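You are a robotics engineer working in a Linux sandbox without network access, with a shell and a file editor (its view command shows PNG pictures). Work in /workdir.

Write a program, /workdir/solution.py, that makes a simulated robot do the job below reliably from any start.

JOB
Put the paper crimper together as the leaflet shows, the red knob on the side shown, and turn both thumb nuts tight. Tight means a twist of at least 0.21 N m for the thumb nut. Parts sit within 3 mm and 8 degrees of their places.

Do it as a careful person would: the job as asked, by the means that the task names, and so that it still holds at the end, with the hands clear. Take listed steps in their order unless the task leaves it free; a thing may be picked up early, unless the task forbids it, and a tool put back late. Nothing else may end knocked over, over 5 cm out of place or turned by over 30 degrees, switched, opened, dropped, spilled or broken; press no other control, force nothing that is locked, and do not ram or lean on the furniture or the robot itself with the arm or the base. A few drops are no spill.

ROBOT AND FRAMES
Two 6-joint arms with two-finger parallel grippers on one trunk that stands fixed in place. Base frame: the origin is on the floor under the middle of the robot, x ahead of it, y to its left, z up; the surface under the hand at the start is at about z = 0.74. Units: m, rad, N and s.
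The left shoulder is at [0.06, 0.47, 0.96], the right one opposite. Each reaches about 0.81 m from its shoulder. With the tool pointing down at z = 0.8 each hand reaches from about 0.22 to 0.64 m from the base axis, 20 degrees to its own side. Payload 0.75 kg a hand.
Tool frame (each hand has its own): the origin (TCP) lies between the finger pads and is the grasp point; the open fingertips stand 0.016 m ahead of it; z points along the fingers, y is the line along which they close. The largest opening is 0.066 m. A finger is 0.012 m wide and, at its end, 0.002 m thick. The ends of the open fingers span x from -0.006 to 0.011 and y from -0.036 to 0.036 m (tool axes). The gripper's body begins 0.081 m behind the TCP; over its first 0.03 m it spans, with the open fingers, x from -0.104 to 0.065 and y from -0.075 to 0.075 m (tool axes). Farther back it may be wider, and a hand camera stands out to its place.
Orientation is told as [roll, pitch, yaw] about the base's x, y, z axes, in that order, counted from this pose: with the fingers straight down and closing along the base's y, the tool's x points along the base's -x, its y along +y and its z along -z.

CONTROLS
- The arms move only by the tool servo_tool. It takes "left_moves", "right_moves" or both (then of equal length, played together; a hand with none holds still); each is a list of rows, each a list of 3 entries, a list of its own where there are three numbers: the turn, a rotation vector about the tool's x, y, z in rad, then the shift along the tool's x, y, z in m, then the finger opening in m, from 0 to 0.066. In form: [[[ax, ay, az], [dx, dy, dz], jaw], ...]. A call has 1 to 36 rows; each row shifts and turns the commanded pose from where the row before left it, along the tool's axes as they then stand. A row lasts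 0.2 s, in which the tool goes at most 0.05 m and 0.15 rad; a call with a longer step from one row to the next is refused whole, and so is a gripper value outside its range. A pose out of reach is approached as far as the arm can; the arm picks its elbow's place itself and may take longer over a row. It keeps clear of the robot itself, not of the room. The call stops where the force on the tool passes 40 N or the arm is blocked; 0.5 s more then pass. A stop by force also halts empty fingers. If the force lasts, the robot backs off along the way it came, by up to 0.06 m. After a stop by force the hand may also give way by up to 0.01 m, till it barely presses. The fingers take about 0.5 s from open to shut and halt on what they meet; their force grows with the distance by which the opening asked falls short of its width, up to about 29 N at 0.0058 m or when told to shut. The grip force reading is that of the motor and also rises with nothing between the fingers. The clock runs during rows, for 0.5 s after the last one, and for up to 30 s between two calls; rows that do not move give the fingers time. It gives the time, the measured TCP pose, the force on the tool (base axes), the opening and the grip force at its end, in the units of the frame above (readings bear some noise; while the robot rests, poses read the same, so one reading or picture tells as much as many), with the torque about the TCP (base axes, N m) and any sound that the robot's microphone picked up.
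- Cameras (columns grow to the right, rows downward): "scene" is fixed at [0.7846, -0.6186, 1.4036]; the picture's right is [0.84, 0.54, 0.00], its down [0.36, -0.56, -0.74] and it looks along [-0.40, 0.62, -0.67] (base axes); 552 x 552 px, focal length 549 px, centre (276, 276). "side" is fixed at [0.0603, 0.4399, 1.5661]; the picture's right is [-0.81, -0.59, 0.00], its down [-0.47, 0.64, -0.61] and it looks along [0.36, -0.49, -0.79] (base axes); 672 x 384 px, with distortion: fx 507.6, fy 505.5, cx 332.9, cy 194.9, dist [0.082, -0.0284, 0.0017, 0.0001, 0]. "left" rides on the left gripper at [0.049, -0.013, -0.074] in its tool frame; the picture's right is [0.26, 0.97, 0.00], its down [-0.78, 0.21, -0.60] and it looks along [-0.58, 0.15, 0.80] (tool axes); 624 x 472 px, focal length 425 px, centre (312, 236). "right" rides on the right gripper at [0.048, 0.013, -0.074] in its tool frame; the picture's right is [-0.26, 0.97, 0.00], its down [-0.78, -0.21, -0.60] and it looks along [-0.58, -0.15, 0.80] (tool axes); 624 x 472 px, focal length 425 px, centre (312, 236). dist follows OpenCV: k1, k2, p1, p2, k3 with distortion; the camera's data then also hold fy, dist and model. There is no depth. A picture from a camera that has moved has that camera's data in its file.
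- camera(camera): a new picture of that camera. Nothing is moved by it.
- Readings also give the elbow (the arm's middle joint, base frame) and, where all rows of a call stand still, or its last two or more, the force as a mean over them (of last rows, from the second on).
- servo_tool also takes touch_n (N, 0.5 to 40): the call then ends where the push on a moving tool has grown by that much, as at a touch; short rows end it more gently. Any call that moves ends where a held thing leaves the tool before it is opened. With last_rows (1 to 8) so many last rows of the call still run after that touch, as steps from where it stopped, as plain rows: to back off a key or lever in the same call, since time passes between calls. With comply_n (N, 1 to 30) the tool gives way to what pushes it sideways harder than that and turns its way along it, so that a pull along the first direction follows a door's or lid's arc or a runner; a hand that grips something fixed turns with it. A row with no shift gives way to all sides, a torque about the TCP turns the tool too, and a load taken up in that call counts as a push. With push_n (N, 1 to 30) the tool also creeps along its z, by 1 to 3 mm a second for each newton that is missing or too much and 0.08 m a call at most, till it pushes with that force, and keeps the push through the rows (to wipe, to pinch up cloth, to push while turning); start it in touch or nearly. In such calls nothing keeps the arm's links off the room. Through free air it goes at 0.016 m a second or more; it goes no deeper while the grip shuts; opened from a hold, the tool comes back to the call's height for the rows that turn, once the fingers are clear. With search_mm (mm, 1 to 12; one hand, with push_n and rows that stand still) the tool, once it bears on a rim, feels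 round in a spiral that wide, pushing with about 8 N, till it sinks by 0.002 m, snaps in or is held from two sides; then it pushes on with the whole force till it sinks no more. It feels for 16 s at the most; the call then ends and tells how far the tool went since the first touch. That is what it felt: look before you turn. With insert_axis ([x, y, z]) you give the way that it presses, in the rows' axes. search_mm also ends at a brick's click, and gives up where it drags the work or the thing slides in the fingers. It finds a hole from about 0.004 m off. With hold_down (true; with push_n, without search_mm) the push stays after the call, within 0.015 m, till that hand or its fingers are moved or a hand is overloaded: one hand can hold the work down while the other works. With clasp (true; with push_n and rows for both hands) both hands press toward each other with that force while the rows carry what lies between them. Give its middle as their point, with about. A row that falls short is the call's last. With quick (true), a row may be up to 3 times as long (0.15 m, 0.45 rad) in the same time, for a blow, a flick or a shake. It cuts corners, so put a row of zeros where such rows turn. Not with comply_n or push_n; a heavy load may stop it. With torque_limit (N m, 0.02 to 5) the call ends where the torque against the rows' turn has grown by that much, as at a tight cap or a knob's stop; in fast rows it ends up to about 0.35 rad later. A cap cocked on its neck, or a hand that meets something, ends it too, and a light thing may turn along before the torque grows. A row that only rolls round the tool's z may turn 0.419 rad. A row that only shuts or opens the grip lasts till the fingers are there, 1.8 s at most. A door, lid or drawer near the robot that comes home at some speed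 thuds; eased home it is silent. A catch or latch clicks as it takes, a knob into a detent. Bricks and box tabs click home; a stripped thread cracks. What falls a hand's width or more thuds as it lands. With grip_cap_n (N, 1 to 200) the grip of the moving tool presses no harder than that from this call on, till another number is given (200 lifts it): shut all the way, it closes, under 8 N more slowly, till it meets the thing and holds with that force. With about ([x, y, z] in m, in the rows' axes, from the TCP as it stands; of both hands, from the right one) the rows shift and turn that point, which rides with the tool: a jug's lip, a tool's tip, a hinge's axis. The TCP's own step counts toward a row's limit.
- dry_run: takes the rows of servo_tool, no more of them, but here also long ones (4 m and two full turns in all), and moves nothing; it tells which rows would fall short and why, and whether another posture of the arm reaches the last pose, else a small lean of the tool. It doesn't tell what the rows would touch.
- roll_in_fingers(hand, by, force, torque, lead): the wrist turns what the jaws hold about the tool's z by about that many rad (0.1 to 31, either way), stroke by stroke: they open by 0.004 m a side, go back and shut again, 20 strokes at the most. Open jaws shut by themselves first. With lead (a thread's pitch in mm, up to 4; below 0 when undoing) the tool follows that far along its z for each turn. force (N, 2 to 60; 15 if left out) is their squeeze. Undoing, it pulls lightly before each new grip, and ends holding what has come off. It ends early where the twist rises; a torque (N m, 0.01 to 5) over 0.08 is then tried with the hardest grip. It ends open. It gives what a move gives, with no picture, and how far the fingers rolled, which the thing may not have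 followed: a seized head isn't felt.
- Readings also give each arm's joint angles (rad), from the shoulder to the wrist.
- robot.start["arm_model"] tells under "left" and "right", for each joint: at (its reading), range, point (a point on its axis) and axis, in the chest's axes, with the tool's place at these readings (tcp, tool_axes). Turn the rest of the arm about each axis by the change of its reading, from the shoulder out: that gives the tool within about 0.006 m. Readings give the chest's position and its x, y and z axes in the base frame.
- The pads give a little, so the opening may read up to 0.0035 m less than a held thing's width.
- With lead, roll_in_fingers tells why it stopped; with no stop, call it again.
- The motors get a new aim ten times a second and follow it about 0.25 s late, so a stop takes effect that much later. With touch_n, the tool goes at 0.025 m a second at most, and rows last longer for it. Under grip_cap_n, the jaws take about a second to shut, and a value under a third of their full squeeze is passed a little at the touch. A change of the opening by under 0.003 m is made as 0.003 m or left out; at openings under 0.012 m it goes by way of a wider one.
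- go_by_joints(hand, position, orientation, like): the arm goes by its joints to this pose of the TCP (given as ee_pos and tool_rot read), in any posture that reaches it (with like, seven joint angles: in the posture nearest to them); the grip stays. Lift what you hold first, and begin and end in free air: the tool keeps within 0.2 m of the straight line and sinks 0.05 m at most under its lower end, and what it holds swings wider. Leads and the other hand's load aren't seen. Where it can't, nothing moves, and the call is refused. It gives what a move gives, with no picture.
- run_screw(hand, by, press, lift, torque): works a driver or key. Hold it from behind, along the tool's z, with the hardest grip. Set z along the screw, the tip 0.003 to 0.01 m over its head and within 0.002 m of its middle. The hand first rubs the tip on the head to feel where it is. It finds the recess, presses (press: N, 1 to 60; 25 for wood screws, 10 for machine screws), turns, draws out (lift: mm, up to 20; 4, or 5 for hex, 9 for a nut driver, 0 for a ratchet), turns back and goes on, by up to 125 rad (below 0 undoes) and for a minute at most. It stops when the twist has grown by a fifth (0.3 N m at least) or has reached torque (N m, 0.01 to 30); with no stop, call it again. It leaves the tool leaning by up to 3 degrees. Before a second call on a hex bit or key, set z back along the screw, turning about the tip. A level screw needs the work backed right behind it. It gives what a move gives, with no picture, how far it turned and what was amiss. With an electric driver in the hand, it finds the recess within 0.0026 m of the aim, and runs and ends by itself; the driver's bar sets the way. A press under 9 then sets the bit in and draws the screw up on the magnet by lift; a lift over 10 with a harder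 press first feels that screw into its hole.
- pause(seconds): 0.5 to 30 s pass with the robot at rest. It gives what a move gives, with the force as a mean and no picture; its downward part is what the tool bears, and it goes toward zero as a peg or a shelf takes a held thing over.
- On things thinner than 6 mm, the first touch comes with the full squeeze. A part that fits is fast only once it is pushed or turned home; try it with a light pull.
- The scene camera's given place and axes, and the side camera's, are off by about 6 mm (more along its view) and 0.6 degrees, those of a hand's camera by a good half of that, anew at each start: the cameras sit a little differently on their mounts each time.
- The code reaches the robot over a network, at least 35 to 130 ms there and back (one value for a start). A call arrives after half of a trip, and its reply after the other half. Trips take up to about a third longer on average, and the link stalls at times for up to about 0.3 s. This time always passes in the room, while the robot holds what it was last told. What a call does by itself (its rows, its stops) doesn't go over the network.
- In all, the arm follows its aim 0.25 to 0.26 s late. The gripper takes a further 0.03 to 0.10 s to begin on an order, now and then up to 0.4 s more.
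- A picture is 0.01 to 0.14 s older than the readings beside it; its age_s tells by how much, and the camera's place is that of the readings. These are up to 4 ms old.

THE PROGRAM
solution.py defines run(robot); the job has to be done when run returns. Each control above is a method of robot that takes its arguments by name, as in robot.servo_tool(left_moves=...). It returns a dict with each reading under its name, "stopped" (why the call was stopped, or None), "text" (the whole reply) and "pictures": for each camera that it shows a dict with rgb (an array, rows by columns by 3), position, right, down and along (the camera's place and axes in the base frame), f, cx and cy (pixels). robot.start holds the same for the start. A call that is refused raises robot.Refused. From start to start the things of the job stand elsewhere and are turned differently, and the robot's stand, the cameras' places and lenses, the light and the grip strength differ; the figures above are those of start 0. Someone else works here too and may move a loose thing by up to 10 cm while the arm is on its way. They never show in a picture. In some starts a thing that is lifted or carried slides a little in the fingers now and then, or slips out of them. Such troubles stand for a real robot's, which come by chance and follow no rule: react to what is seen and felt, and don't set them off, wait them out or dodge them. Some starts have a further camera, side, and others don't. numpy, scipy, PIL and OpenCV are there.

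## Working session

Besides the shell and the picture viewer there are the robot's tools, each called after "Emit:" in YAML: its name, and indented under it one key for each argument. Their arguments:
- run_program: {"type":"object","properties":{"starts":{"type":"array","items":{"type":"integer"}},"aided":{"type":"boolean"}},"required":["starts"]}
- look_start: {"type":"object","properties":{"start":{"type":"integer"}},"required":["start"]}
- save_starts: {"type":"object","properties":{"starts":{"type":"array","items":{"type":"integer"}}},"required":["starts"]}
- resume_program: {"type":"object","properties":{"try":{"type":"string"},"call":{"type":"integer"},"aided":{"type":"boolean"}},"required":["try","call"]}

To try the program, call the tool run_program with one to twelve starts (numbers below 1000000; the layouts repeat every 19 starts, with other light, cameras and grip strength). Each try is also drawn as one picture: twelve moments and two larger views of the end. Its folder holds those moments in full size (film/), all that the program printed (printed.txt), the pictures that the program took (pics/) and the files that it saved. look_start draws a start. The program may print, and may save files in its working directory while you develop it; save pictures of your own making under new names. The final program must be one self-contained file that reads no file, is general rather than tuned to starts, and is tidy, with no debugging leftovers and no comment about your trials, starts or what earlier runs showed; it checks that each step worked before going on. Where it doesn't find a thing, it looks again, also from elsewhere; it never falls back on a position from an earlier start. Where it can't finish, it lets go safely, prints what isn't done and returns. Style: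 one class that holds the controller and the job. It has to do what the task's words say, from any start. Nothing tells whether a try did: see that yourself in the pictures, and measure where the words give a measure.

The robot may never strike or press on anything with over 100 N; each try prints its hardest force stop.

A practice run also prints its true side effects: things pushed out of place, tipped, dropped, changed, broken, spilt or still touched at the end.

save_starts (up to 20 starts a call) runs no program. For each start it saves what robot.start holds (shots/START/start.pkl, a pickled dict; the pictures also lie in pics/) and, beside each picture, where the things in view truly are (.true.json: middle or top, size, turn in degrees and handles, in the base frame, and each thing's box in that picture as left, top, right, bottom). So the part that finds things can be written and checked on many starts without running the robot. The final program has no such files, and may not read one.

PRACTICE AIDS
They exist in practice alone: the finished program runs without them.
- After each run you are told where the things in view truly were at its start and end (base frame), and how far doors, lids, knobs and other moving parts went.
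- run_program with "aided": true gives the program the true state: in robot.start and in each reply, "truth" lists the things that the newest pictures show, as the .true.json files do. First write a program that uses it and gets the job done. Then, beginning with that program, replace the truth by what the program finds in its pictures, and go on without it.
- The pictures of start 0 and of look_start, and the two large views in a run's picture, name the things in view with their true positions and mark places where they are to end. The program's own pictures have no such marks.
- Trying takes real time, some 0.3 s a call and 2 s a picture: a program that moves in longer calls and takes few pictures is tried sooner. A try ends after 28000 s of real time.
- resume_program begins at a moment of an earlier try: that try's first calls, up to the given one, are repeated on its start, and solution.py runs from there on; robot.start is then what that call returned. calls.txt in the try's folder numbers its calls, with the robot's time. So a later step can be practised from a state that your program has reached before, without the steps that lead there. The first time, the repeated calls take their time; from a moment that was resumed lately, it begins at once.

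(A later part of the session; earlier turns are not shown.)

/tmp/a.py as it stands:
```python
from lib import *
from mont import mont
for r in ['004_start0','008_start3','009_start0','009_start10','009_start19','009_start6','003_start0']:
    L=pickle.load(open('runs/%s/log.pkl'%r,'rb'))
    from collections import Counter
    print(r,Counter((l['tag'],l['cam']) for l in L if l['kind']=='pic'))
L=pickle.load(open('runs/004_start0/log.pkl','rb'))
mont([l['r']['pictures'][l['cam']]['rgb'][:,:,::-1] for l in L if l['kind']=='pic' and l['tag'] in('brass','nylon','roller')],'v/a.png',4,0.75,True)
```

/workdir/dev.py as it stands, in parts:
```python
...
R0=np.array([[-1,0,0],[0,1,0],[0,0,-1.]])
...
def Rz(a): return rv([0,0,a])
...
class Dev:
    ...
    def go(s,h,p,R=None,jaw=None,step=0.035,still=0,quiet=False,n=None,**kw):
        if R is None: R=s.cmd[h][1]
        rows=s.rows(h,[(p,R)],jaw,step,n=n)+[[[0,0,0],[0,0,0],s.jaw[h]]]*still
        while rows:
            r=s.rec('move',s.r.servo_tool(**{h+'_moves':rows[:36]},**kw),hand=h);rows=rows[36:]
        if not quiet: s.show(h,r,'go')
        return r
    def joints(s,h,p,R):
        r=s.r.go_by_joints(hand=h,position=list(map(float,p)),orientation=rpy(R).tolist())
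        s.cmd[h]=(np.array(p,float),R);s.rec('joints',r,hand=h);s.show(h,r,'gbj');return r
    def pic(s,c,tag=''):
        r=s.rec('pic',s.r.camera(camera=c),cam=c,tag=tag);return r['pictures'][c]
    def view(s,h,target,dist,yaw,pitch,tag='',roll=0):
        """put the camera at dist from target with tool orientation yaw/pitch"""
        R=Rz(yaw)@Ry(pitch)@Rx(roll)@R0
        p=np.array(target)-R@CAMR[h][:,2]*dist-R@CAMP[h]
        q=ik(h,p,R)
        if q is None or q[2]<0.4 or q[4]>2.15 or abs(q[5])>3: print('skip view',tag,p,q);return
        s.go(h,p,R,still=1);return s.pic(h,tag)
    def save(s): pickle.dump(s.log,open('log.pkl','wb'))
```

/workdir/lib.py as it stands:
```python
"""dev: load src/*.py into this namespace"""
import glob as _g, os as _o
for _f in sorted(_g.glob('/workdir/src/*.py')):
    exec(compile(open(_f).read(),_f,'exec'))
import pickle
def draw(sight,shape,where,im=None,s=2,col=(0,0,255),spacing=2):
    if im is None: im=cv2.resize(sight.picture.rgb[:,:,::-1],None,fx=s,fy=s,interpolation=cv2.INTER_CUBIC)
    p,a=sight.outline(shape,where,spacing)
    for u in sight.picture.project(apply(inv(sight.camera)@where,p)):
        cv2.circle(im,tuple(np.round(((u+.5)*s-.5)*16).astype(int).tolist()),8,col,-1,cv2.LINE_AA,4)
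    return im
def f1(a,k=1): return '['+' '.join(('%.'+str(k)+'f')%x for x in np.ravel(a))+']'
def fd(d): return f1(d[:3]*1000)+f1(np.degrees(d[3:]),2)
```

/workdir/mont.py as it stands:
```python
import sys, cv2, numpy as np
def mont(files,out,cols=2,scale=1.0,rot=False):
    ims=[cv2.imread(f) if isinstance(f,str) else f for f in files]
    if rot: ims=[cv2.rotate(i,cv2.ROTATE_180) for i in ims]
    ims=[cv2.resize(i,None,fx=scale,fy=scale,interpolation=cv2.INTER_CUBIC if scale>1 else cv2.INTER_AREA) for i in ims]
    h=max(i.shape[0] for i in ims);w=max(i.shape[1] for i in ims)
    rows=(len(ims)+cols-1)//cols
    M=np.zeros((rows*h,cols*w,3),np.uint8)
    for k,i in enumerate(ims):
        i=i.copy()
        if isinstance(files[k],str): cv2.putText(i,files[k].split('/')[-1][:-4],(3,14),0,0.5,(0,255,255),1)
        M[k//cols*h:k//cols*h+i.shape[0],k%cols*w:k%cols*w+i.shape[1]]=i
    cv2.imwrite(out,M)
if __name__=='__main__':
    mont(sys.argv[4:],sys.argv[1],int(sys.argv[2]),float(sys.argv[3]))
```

View /workdir/v/a.png

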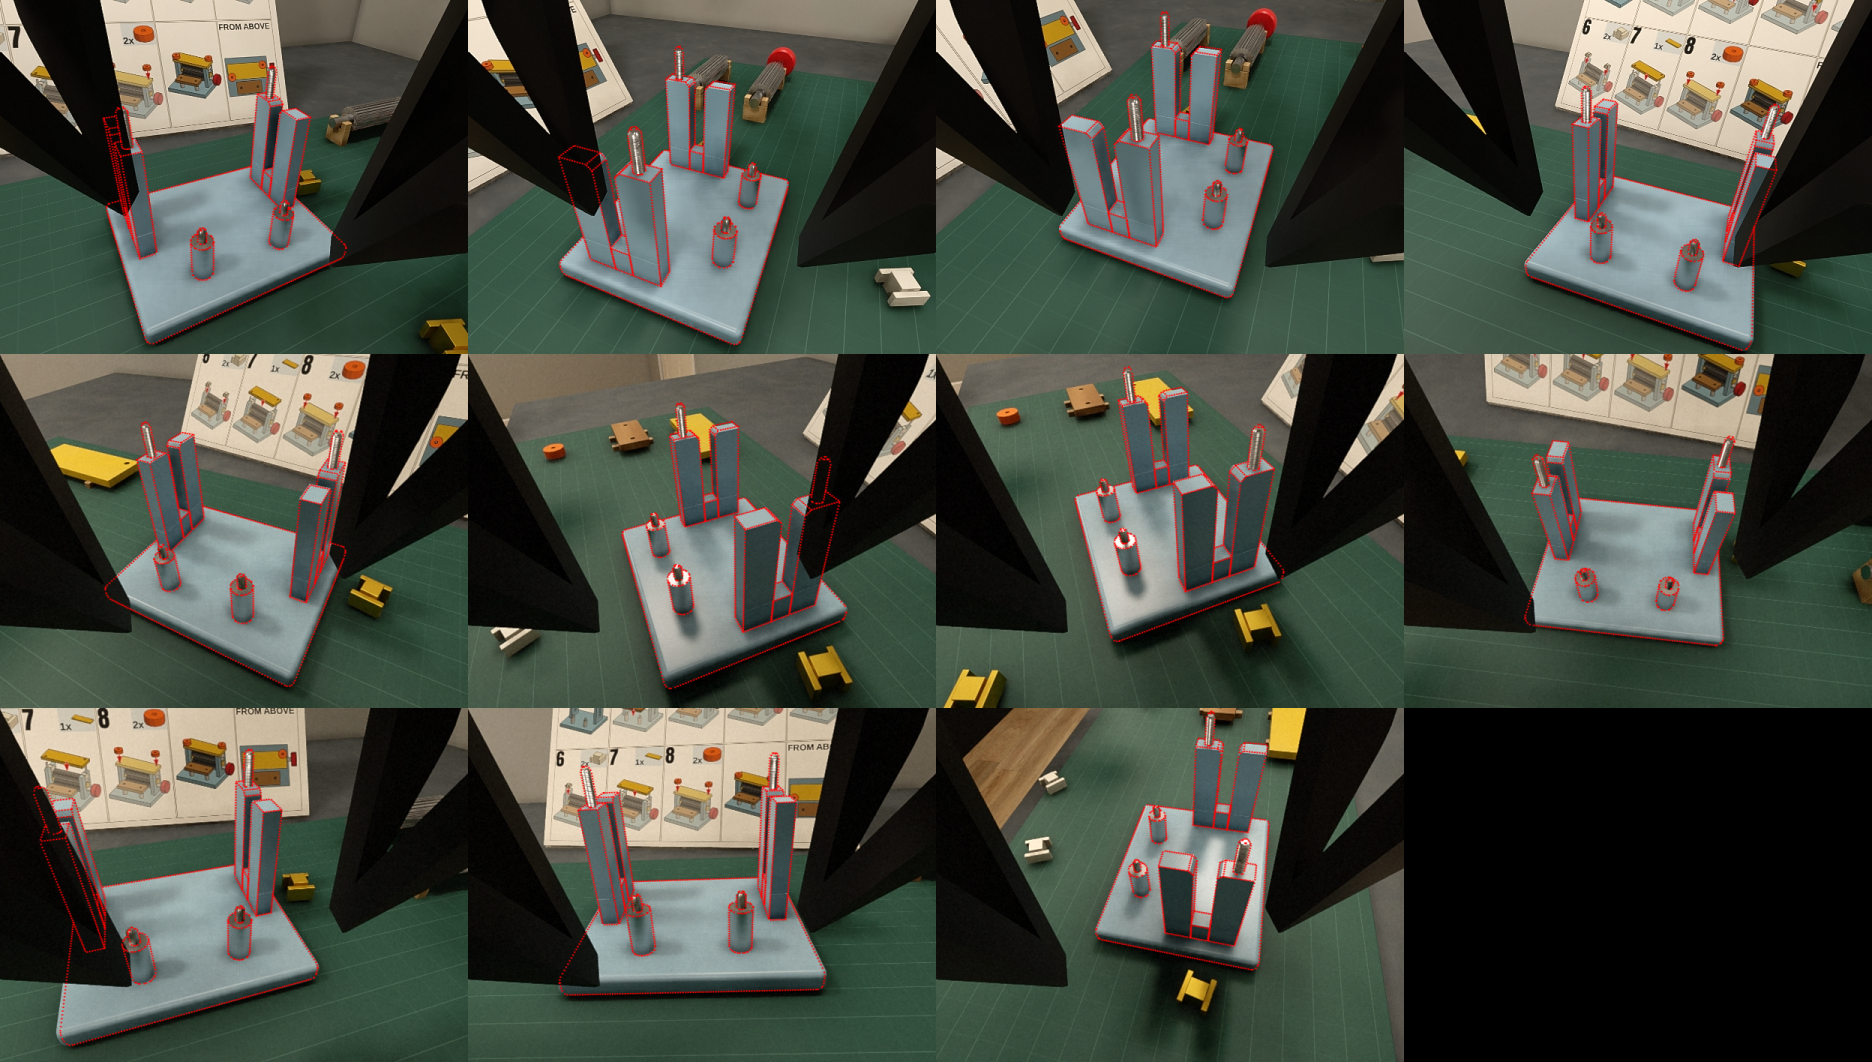

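```bash
cd /workdir && echo $PYTHONPATH; cat > py <<'E'
#!/bin/bash
OMP_NUM_THREADS=1 PYTHONPATH=$PYTHONPATH:/workdir exec python "$@"
E
chmod +x py; ./py /tmp/a.py
```

```text
004_start0 Counter({('frame', 'right'): 7, ('roller', 'right'): 5, ('frame', 'left'): 4, ('brass', 'right'): 3, ('jaw', 'right'): 3, ('nylon', 'right'): 2, ('', 'scene'): 1})
008_start3 Counter({('frame', 'left'): 14, ('frame', 'right'): 14, ('small', 'left'): 10, ('small', 'right'): 10, ('jaw', 'left'): 6, ('jaw', 'right'): 6, ('feed plate', 'left'): 4, ('crimper bridge', 'left'): 4, ('nut', 'left'): 3, ('', 'scene'): 1})
009_start0 Counter({('frame', 'left'): 14, ('frame', 'right'): 14, ('small', 'left'): 10, ('small', 'right'): 10, ('jaw', 'left'): 6, ('jaw', 'right'): 6, ('feed plate', 'left'): 4, ('crimper bridge', 'left'): 4, ('nut', 'left'): 3})
009_start10 Counter({('frame', 'left'): 14, ('frame', 'right'): 14, ('small', 'left'): 10, ('small', 'right'): 10, ('jaw', 'left'): 6, ('jaw', 'right'): 6, ('feed plate', 'left'): 4, ('crimper bridge', 'left'): 3, ('nut', 'left'): 3})
009_start19 Counter({('frame', 'left'): 14, ('frame', 'right'): 14, ('small', 'left'): 10, ('small', 'right'): 10, ('jaw', 'left'): 6, ('jaw', 'right'): 6, ('feed plate', 'left'): 4, ('crimper bridge', 'left'): 4, ('nut', 'left'): 3})
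009_start6 Counter({('frame', 'left'): 14, ('frame', 'right'): 14, ('small', 'left'): 10, ('small', 'right'): 10, ('jaw', 'left'): 6, ('jaw', 'right'): 6, ('feed plate', 'left'): 4, ('crimper bridge', 'left'): 4, ('nut', 'left'): 3})Traceback (most recent call last):
  File "/tmp/a.py", line 6, in <module>
    print(r,Counter((l['tag'],l['cam']) for l in L if l['kind']=='pic'))
            ~~~~~~~^^^^^^^^^^^^^^^^^^^^^^^^^^^^^^^^^^^^^^^^^^^^^^^^^^^^
    self.update(iterable, **kwds)
    ~~~~~~~~~~~^^^^^^^^^^^^^^^^^^
    _count_elements(self, iterable)
    ~~~~~~~~~~~~~~~^^^^^^^^^^^^^^^^
  File "/tmp/a.py", line 6, in <genexpr>
    print(r,Counter((l['tag'],l['cam']) for l in L if l['kind']=='pic'))
                                                      ~^^^^^^^^
KeyError: 'kind'
```

View /workdir/v/a.png

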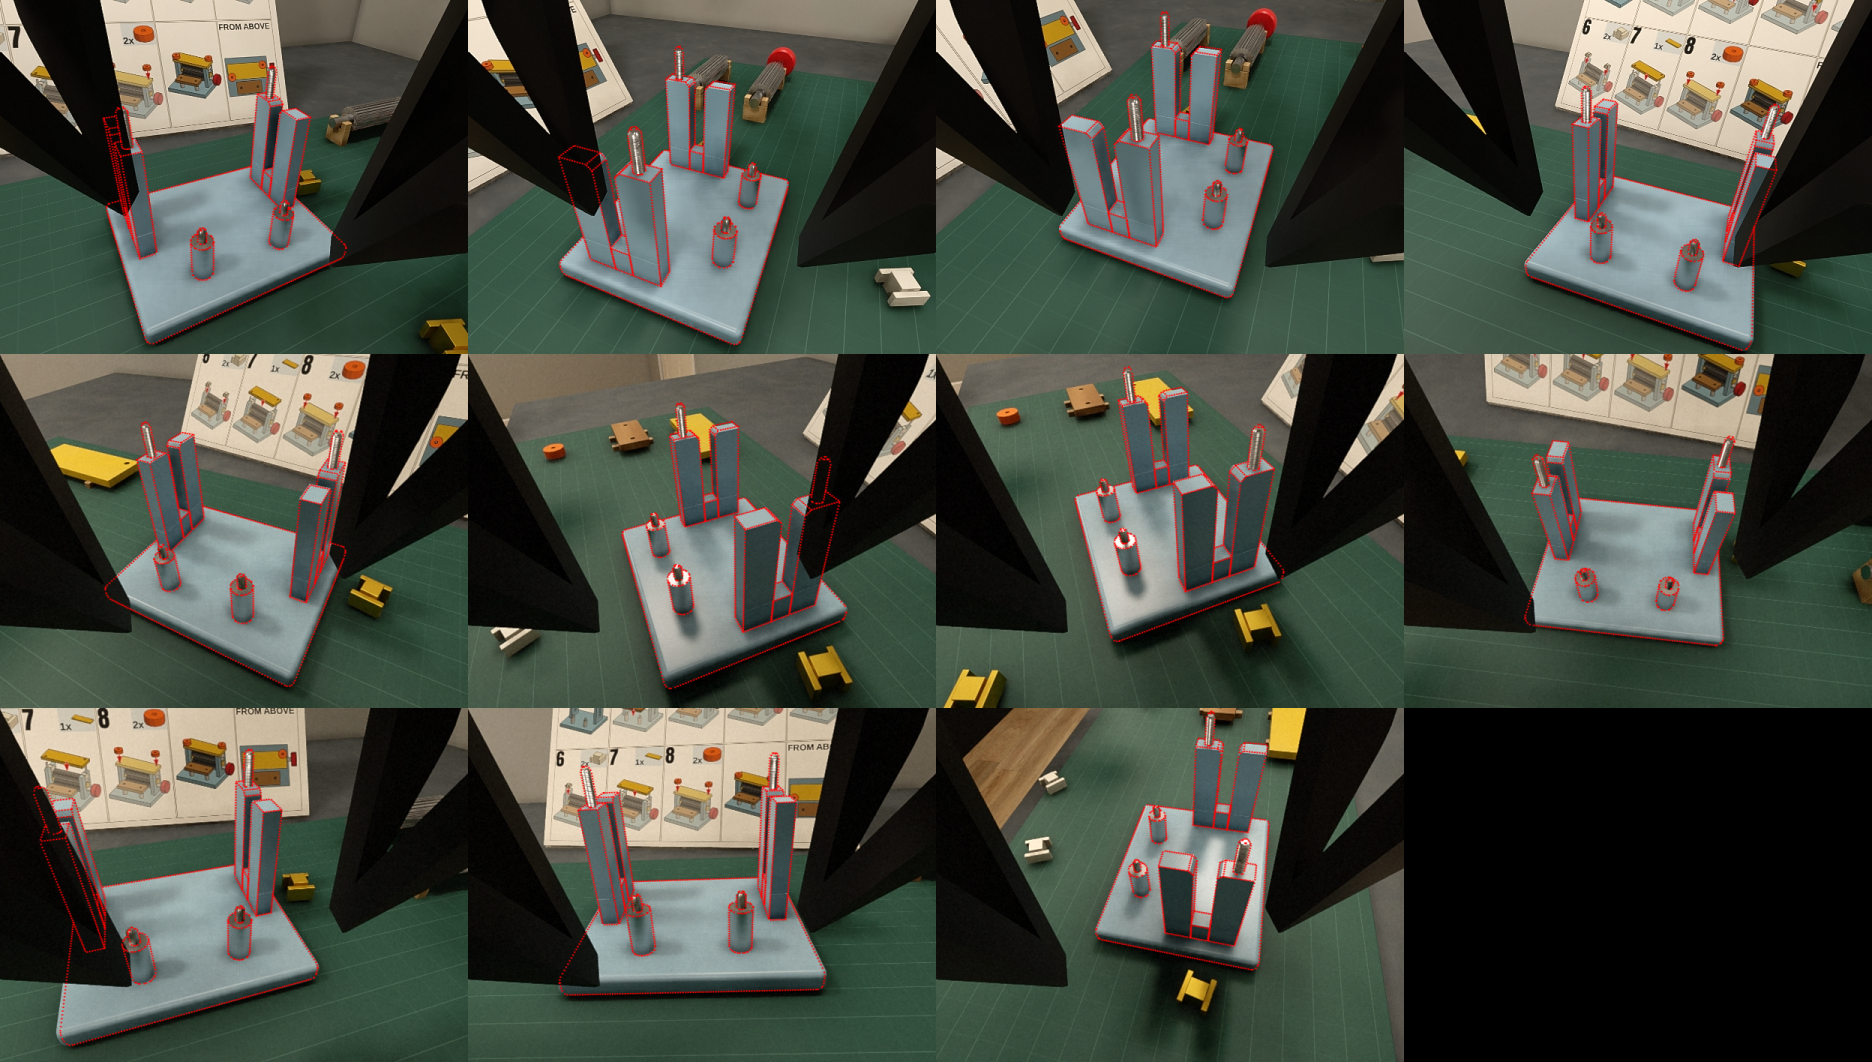

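```bash
cd /workdir && cat > /tmp/a.py <<'E'
from lib import *
from mont import mont
L=pickle.load(open('runs/004_start0/log.pkl','rb'))
mont([l['r']['pictures'][l['cam']]['rgb'][:,:,::-1] for l in L if l['kind']=='pic' and l['tag'] in('brass','nylon','roller')],'v/a.png',4,0.75,True)
E
./py /tmp/a.py
```

```text
(no output)
```

View /workdir/v/a.png

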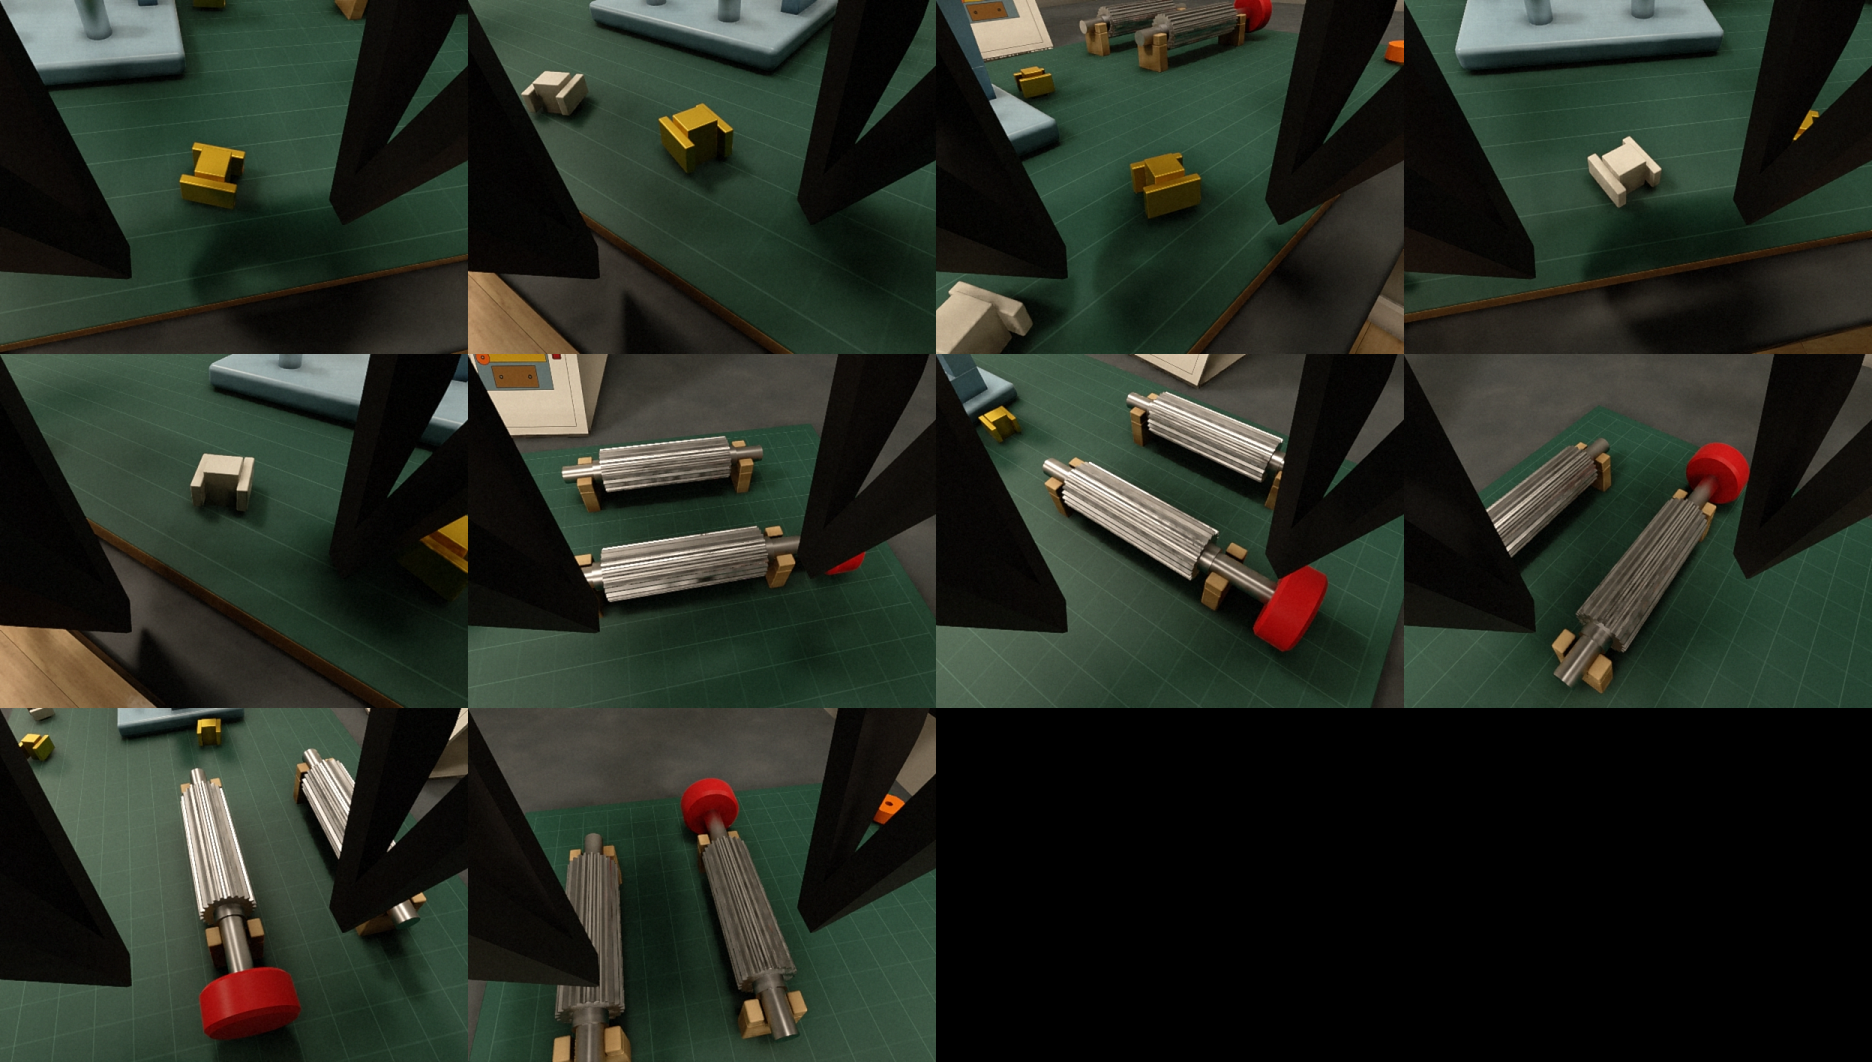

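```bash
cd /workdir && cat > /tmp/a.py <<'E'
from lib import *
from mont import mont
L=pickle.load(open('runs/004_start0/log.pkl','rb'))
P=[l['r']['pictures'][l['cam']]['rgb'][::-1,::-1,::-1] for l in L if l['kind']=='pic' and l['tag'] in('brass','nylon','roller')]
ims=[p[120:290,215:385] for p in P[:5]]+[P[2][302:472,0:170],P[6][220:390,330:500],P[7][290:460,160:330],P[8][220:390,230:400],P[9][290:460,310:480]]
mont(ims,'v/a.png',5,2.2)
L=pickle.load(open('runs/009_start19/log.pkl','rb'))
mont([l['r']['pictures'][l['cam']]['rgb'][:,:,::-1] for l in L if l['kind']=='pic' and l['tag'] in('feed plate','crimper bridge','nut')],'v/b.png',4,0.7,True)
mont([l['r']['pictures'][l['cam']]['rgb'][:,:,::-1] for l in L if l['kind']=='pic' and l['tag'] in('jaw',)],'v/c.png',4,0.6,True)
E
./py /tmp/a.py
```

```text
(no output)
```

View /workdir/v/a.png

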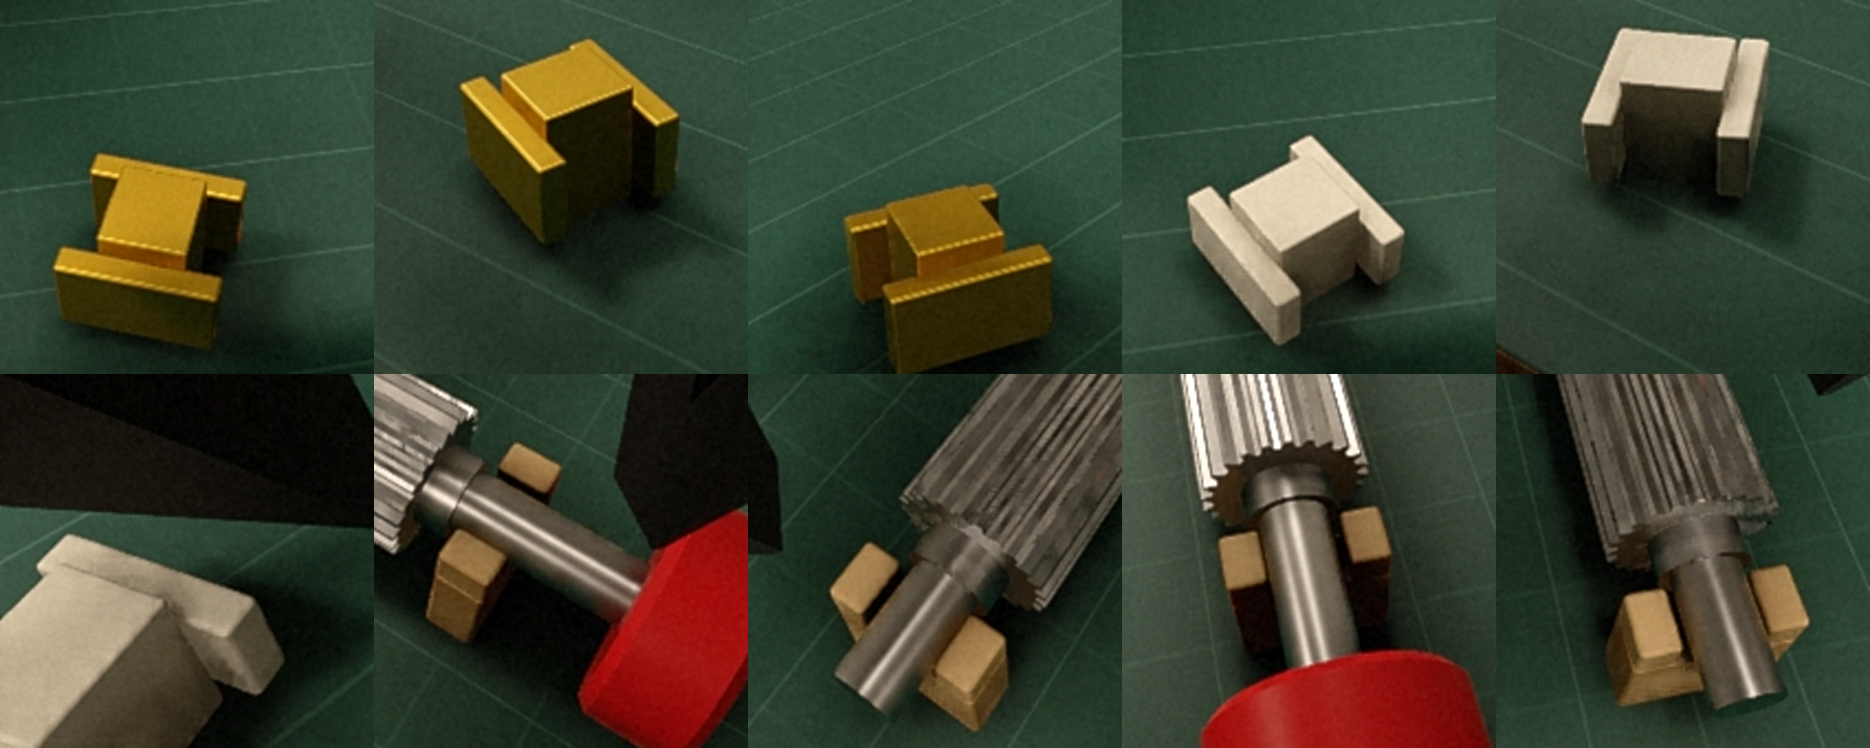

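View /workdir/v/b.png

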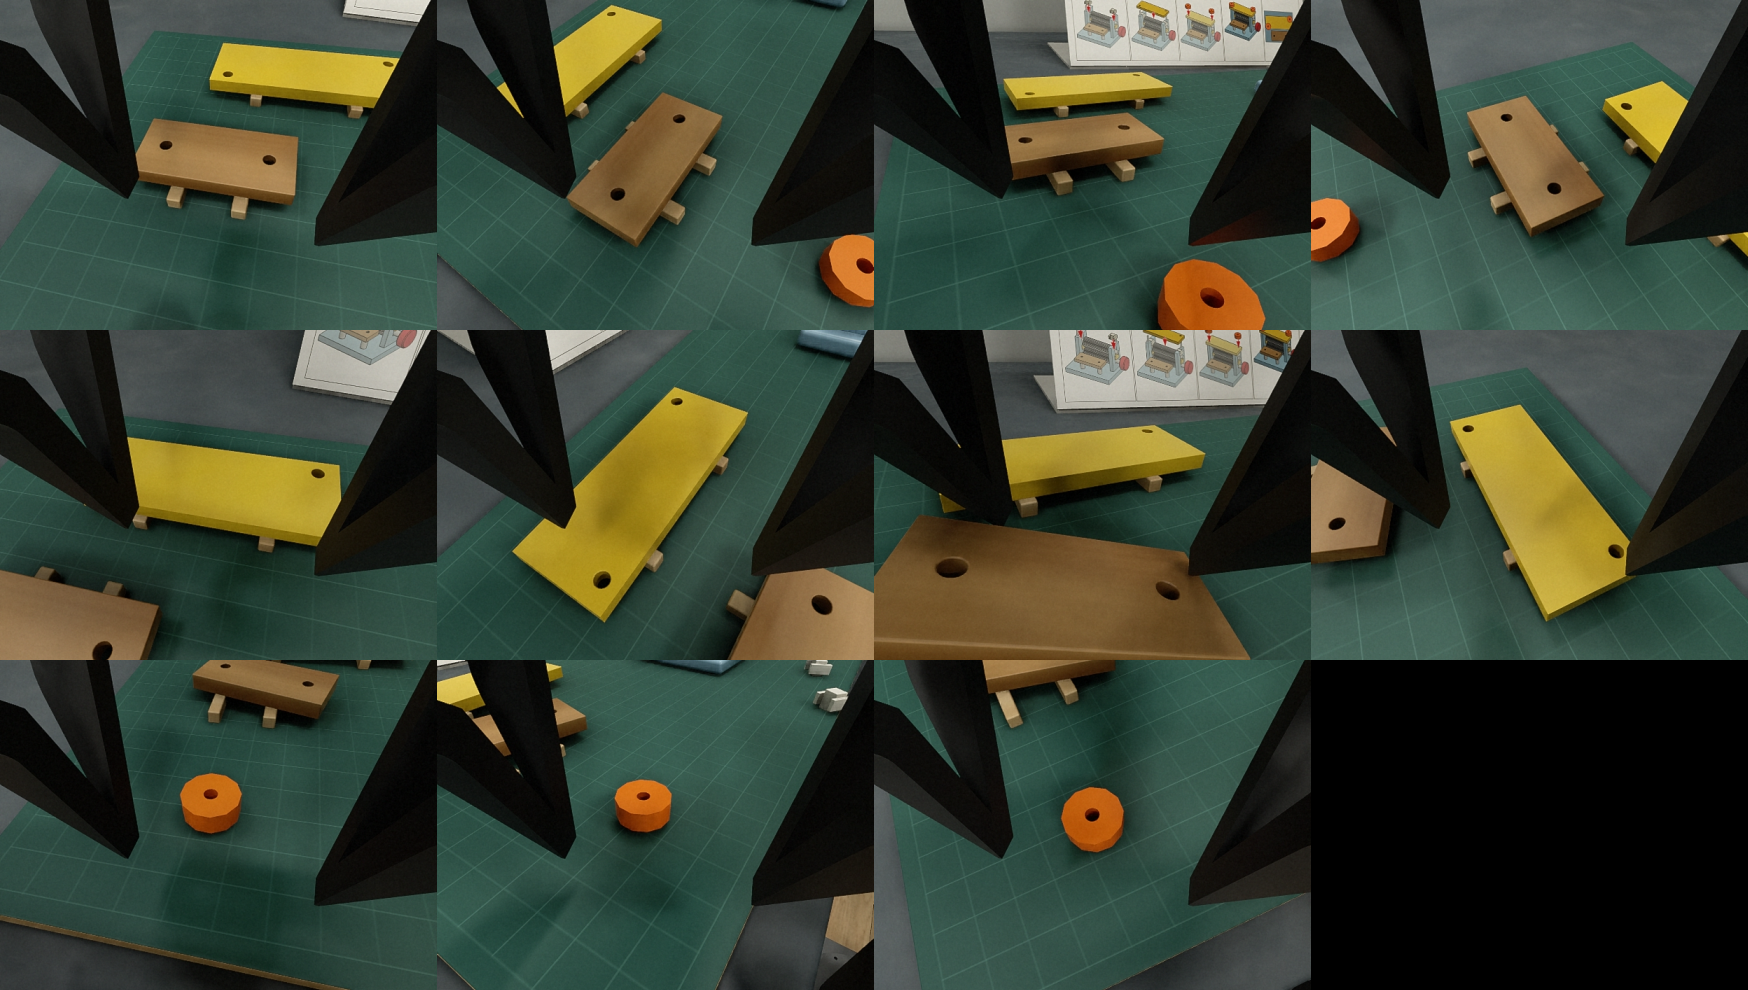

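View /workdir/v/c.png

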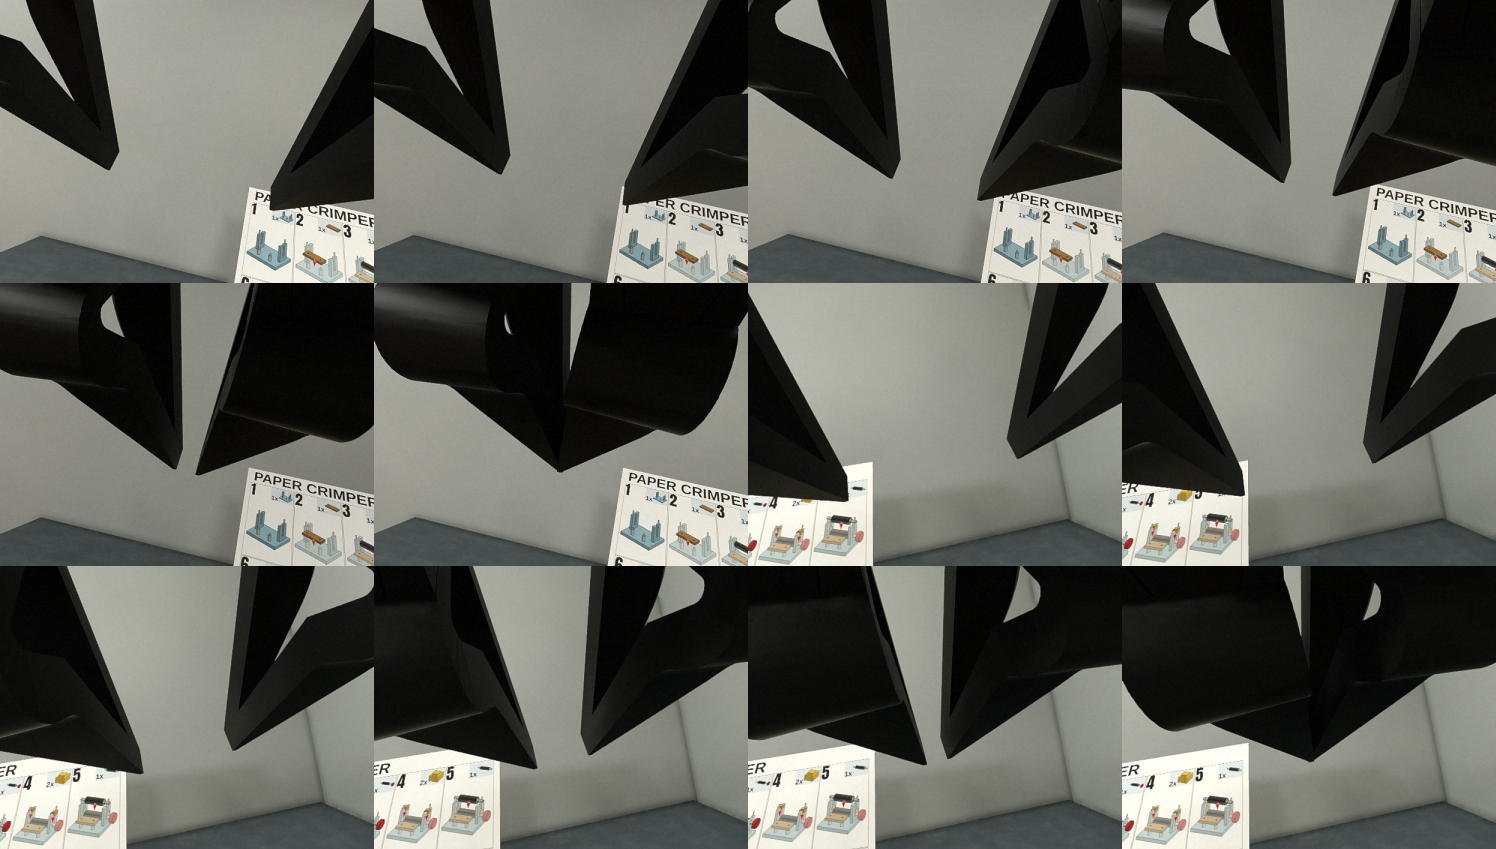

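```bash
cd /workdir && cat > solution.py <<'E'
import sys; sys.path.insert(0,'/workdir')
from dev import *
np.set_printoptions(precision=4,suppress=True,linewidth=200)
def run(robot):
    d=Dev(robot)
    d.show=lambda *a:None
    d.joints('left',[0.35,0.3,1.05],R0)
    d.joints('right',[0.42,-0.12,1.0],R0)
    d.view('left',[0.42,-0.12,1.06],0.33,-np.pi/2-0.19,-0.95,'t')
    for jaw in(0.066,0.02):
        for yaw in (np.arange(-2,6) if jaw>.05 else np.arange(5,-3,-1))*np.pi/4-np.pi/4:
            d.go('right',[0.42,-0.12,1.0],Rz(yaw)@R0,jaw=jaw,still=2);d.pic('left','turn')
    d.save()
E
```

```text
(no output)
```

Emit:
run_program:
  starts: [19]

```text
start 19: the program ran to its end; ended at 49 s after 36 calls; force stops 0; side effects: none; picture: runs/010_start19/film.png
truly, at the start (base frame, m): roller with red knob middle [0.469, -0.3, 0.777], turned -90.0 degrees; plain roller middle [0.554, -0.285, 0.777], turned -90.0 degrees; brass spacer block middle [0.328, -0.103, 0.758], turned -23.0 degrees; nylon pressure block middle [0.289, 0.073, 0.757], turned 144.0 degrees; brass spacer block middle [0.49, -0.126, 0.758], turned -10.0 degrees; nylon pressure block middle [0.32, -0.025, 0.757], turned -65.0 degrees; crimper bridge middle [0.55, 0.235, 0.761], turned -90.0 degrees; feed plate middle [0.455, 0.285, 0.762], turned -90.0 degrees; thumb nut middle [0.346, 0.287, 0.756], turned -79.0 degrees; thumb nut middle [0.312, -0.375, 0.756], turned 123.0 degrees; crimper frame middle [0.468, -0.025, 0.808], turned -90.0 degrees; crimper project board middle [0.45, -0.025, 0.759], turned -90.0 degrees; crimper leaflet middle [0.766, -0.025, 0.873], turned -98.0 degrees
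truly, at the end (base frame, m): roller with red knob middle [0.469, -0.3, 0.777], turned -90.0 degrees; plain roller middle [0.554, -0.285, 0.777], turned -90.0 degrees; brass spacer block middle [0.328, -0.103, 0.758], turned -23.0 degrees; nylon pressure block middle [0.289, 0.073, 0.757], turned 144.0 degrees; brass spacer block middle [0.49, -0.126, 0.758], turned -10.0 degrees; nylon pressure block middle [0.32, -0.025, 0.757], turned -65.0 degrees; crimper bridge middle [0.55, 0.235, 0.761], turned -90.0 degrees; feed plate middle [0.455, 0.285, 0.762], turned -90.0 degrees; thumb nut middle [0.346, 0.287, 0.756], turned -79.0 degrees; thumb nut middle [0.312, -0.375, 0.756], turned 123.0 degrees; crimper frame middle [0.468, -0.025, 0.808], turned -90.0 degrees; crimper project board middle [0.45, -0.025, 0.759], turned -90.0 degrees; crimper leaflet middle [0.766, -0.025, 0.873], turned -98.0 degrees
```

```bash
cd /workdir && cat > /tmp/a.py <<'E'
from lib import *
from mont import mont
L=pickle.load(open('runs/010_start19/log.pkl','rb'))
P=[l['r']['pictures'][l['cam']]['rgb'][::-1,::-1,::-1] for l in L if l['kind']=='pic' and l['tag']=='turn']
P=[(255*(p[30:380,130:480]/255.)**.55).astype(np.uint8) for p in P]
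mont(P[:8]+P[10:14],'v/a.png',4,1.3)
E
./py /tmp/a.py
```

```text
(no output)
```

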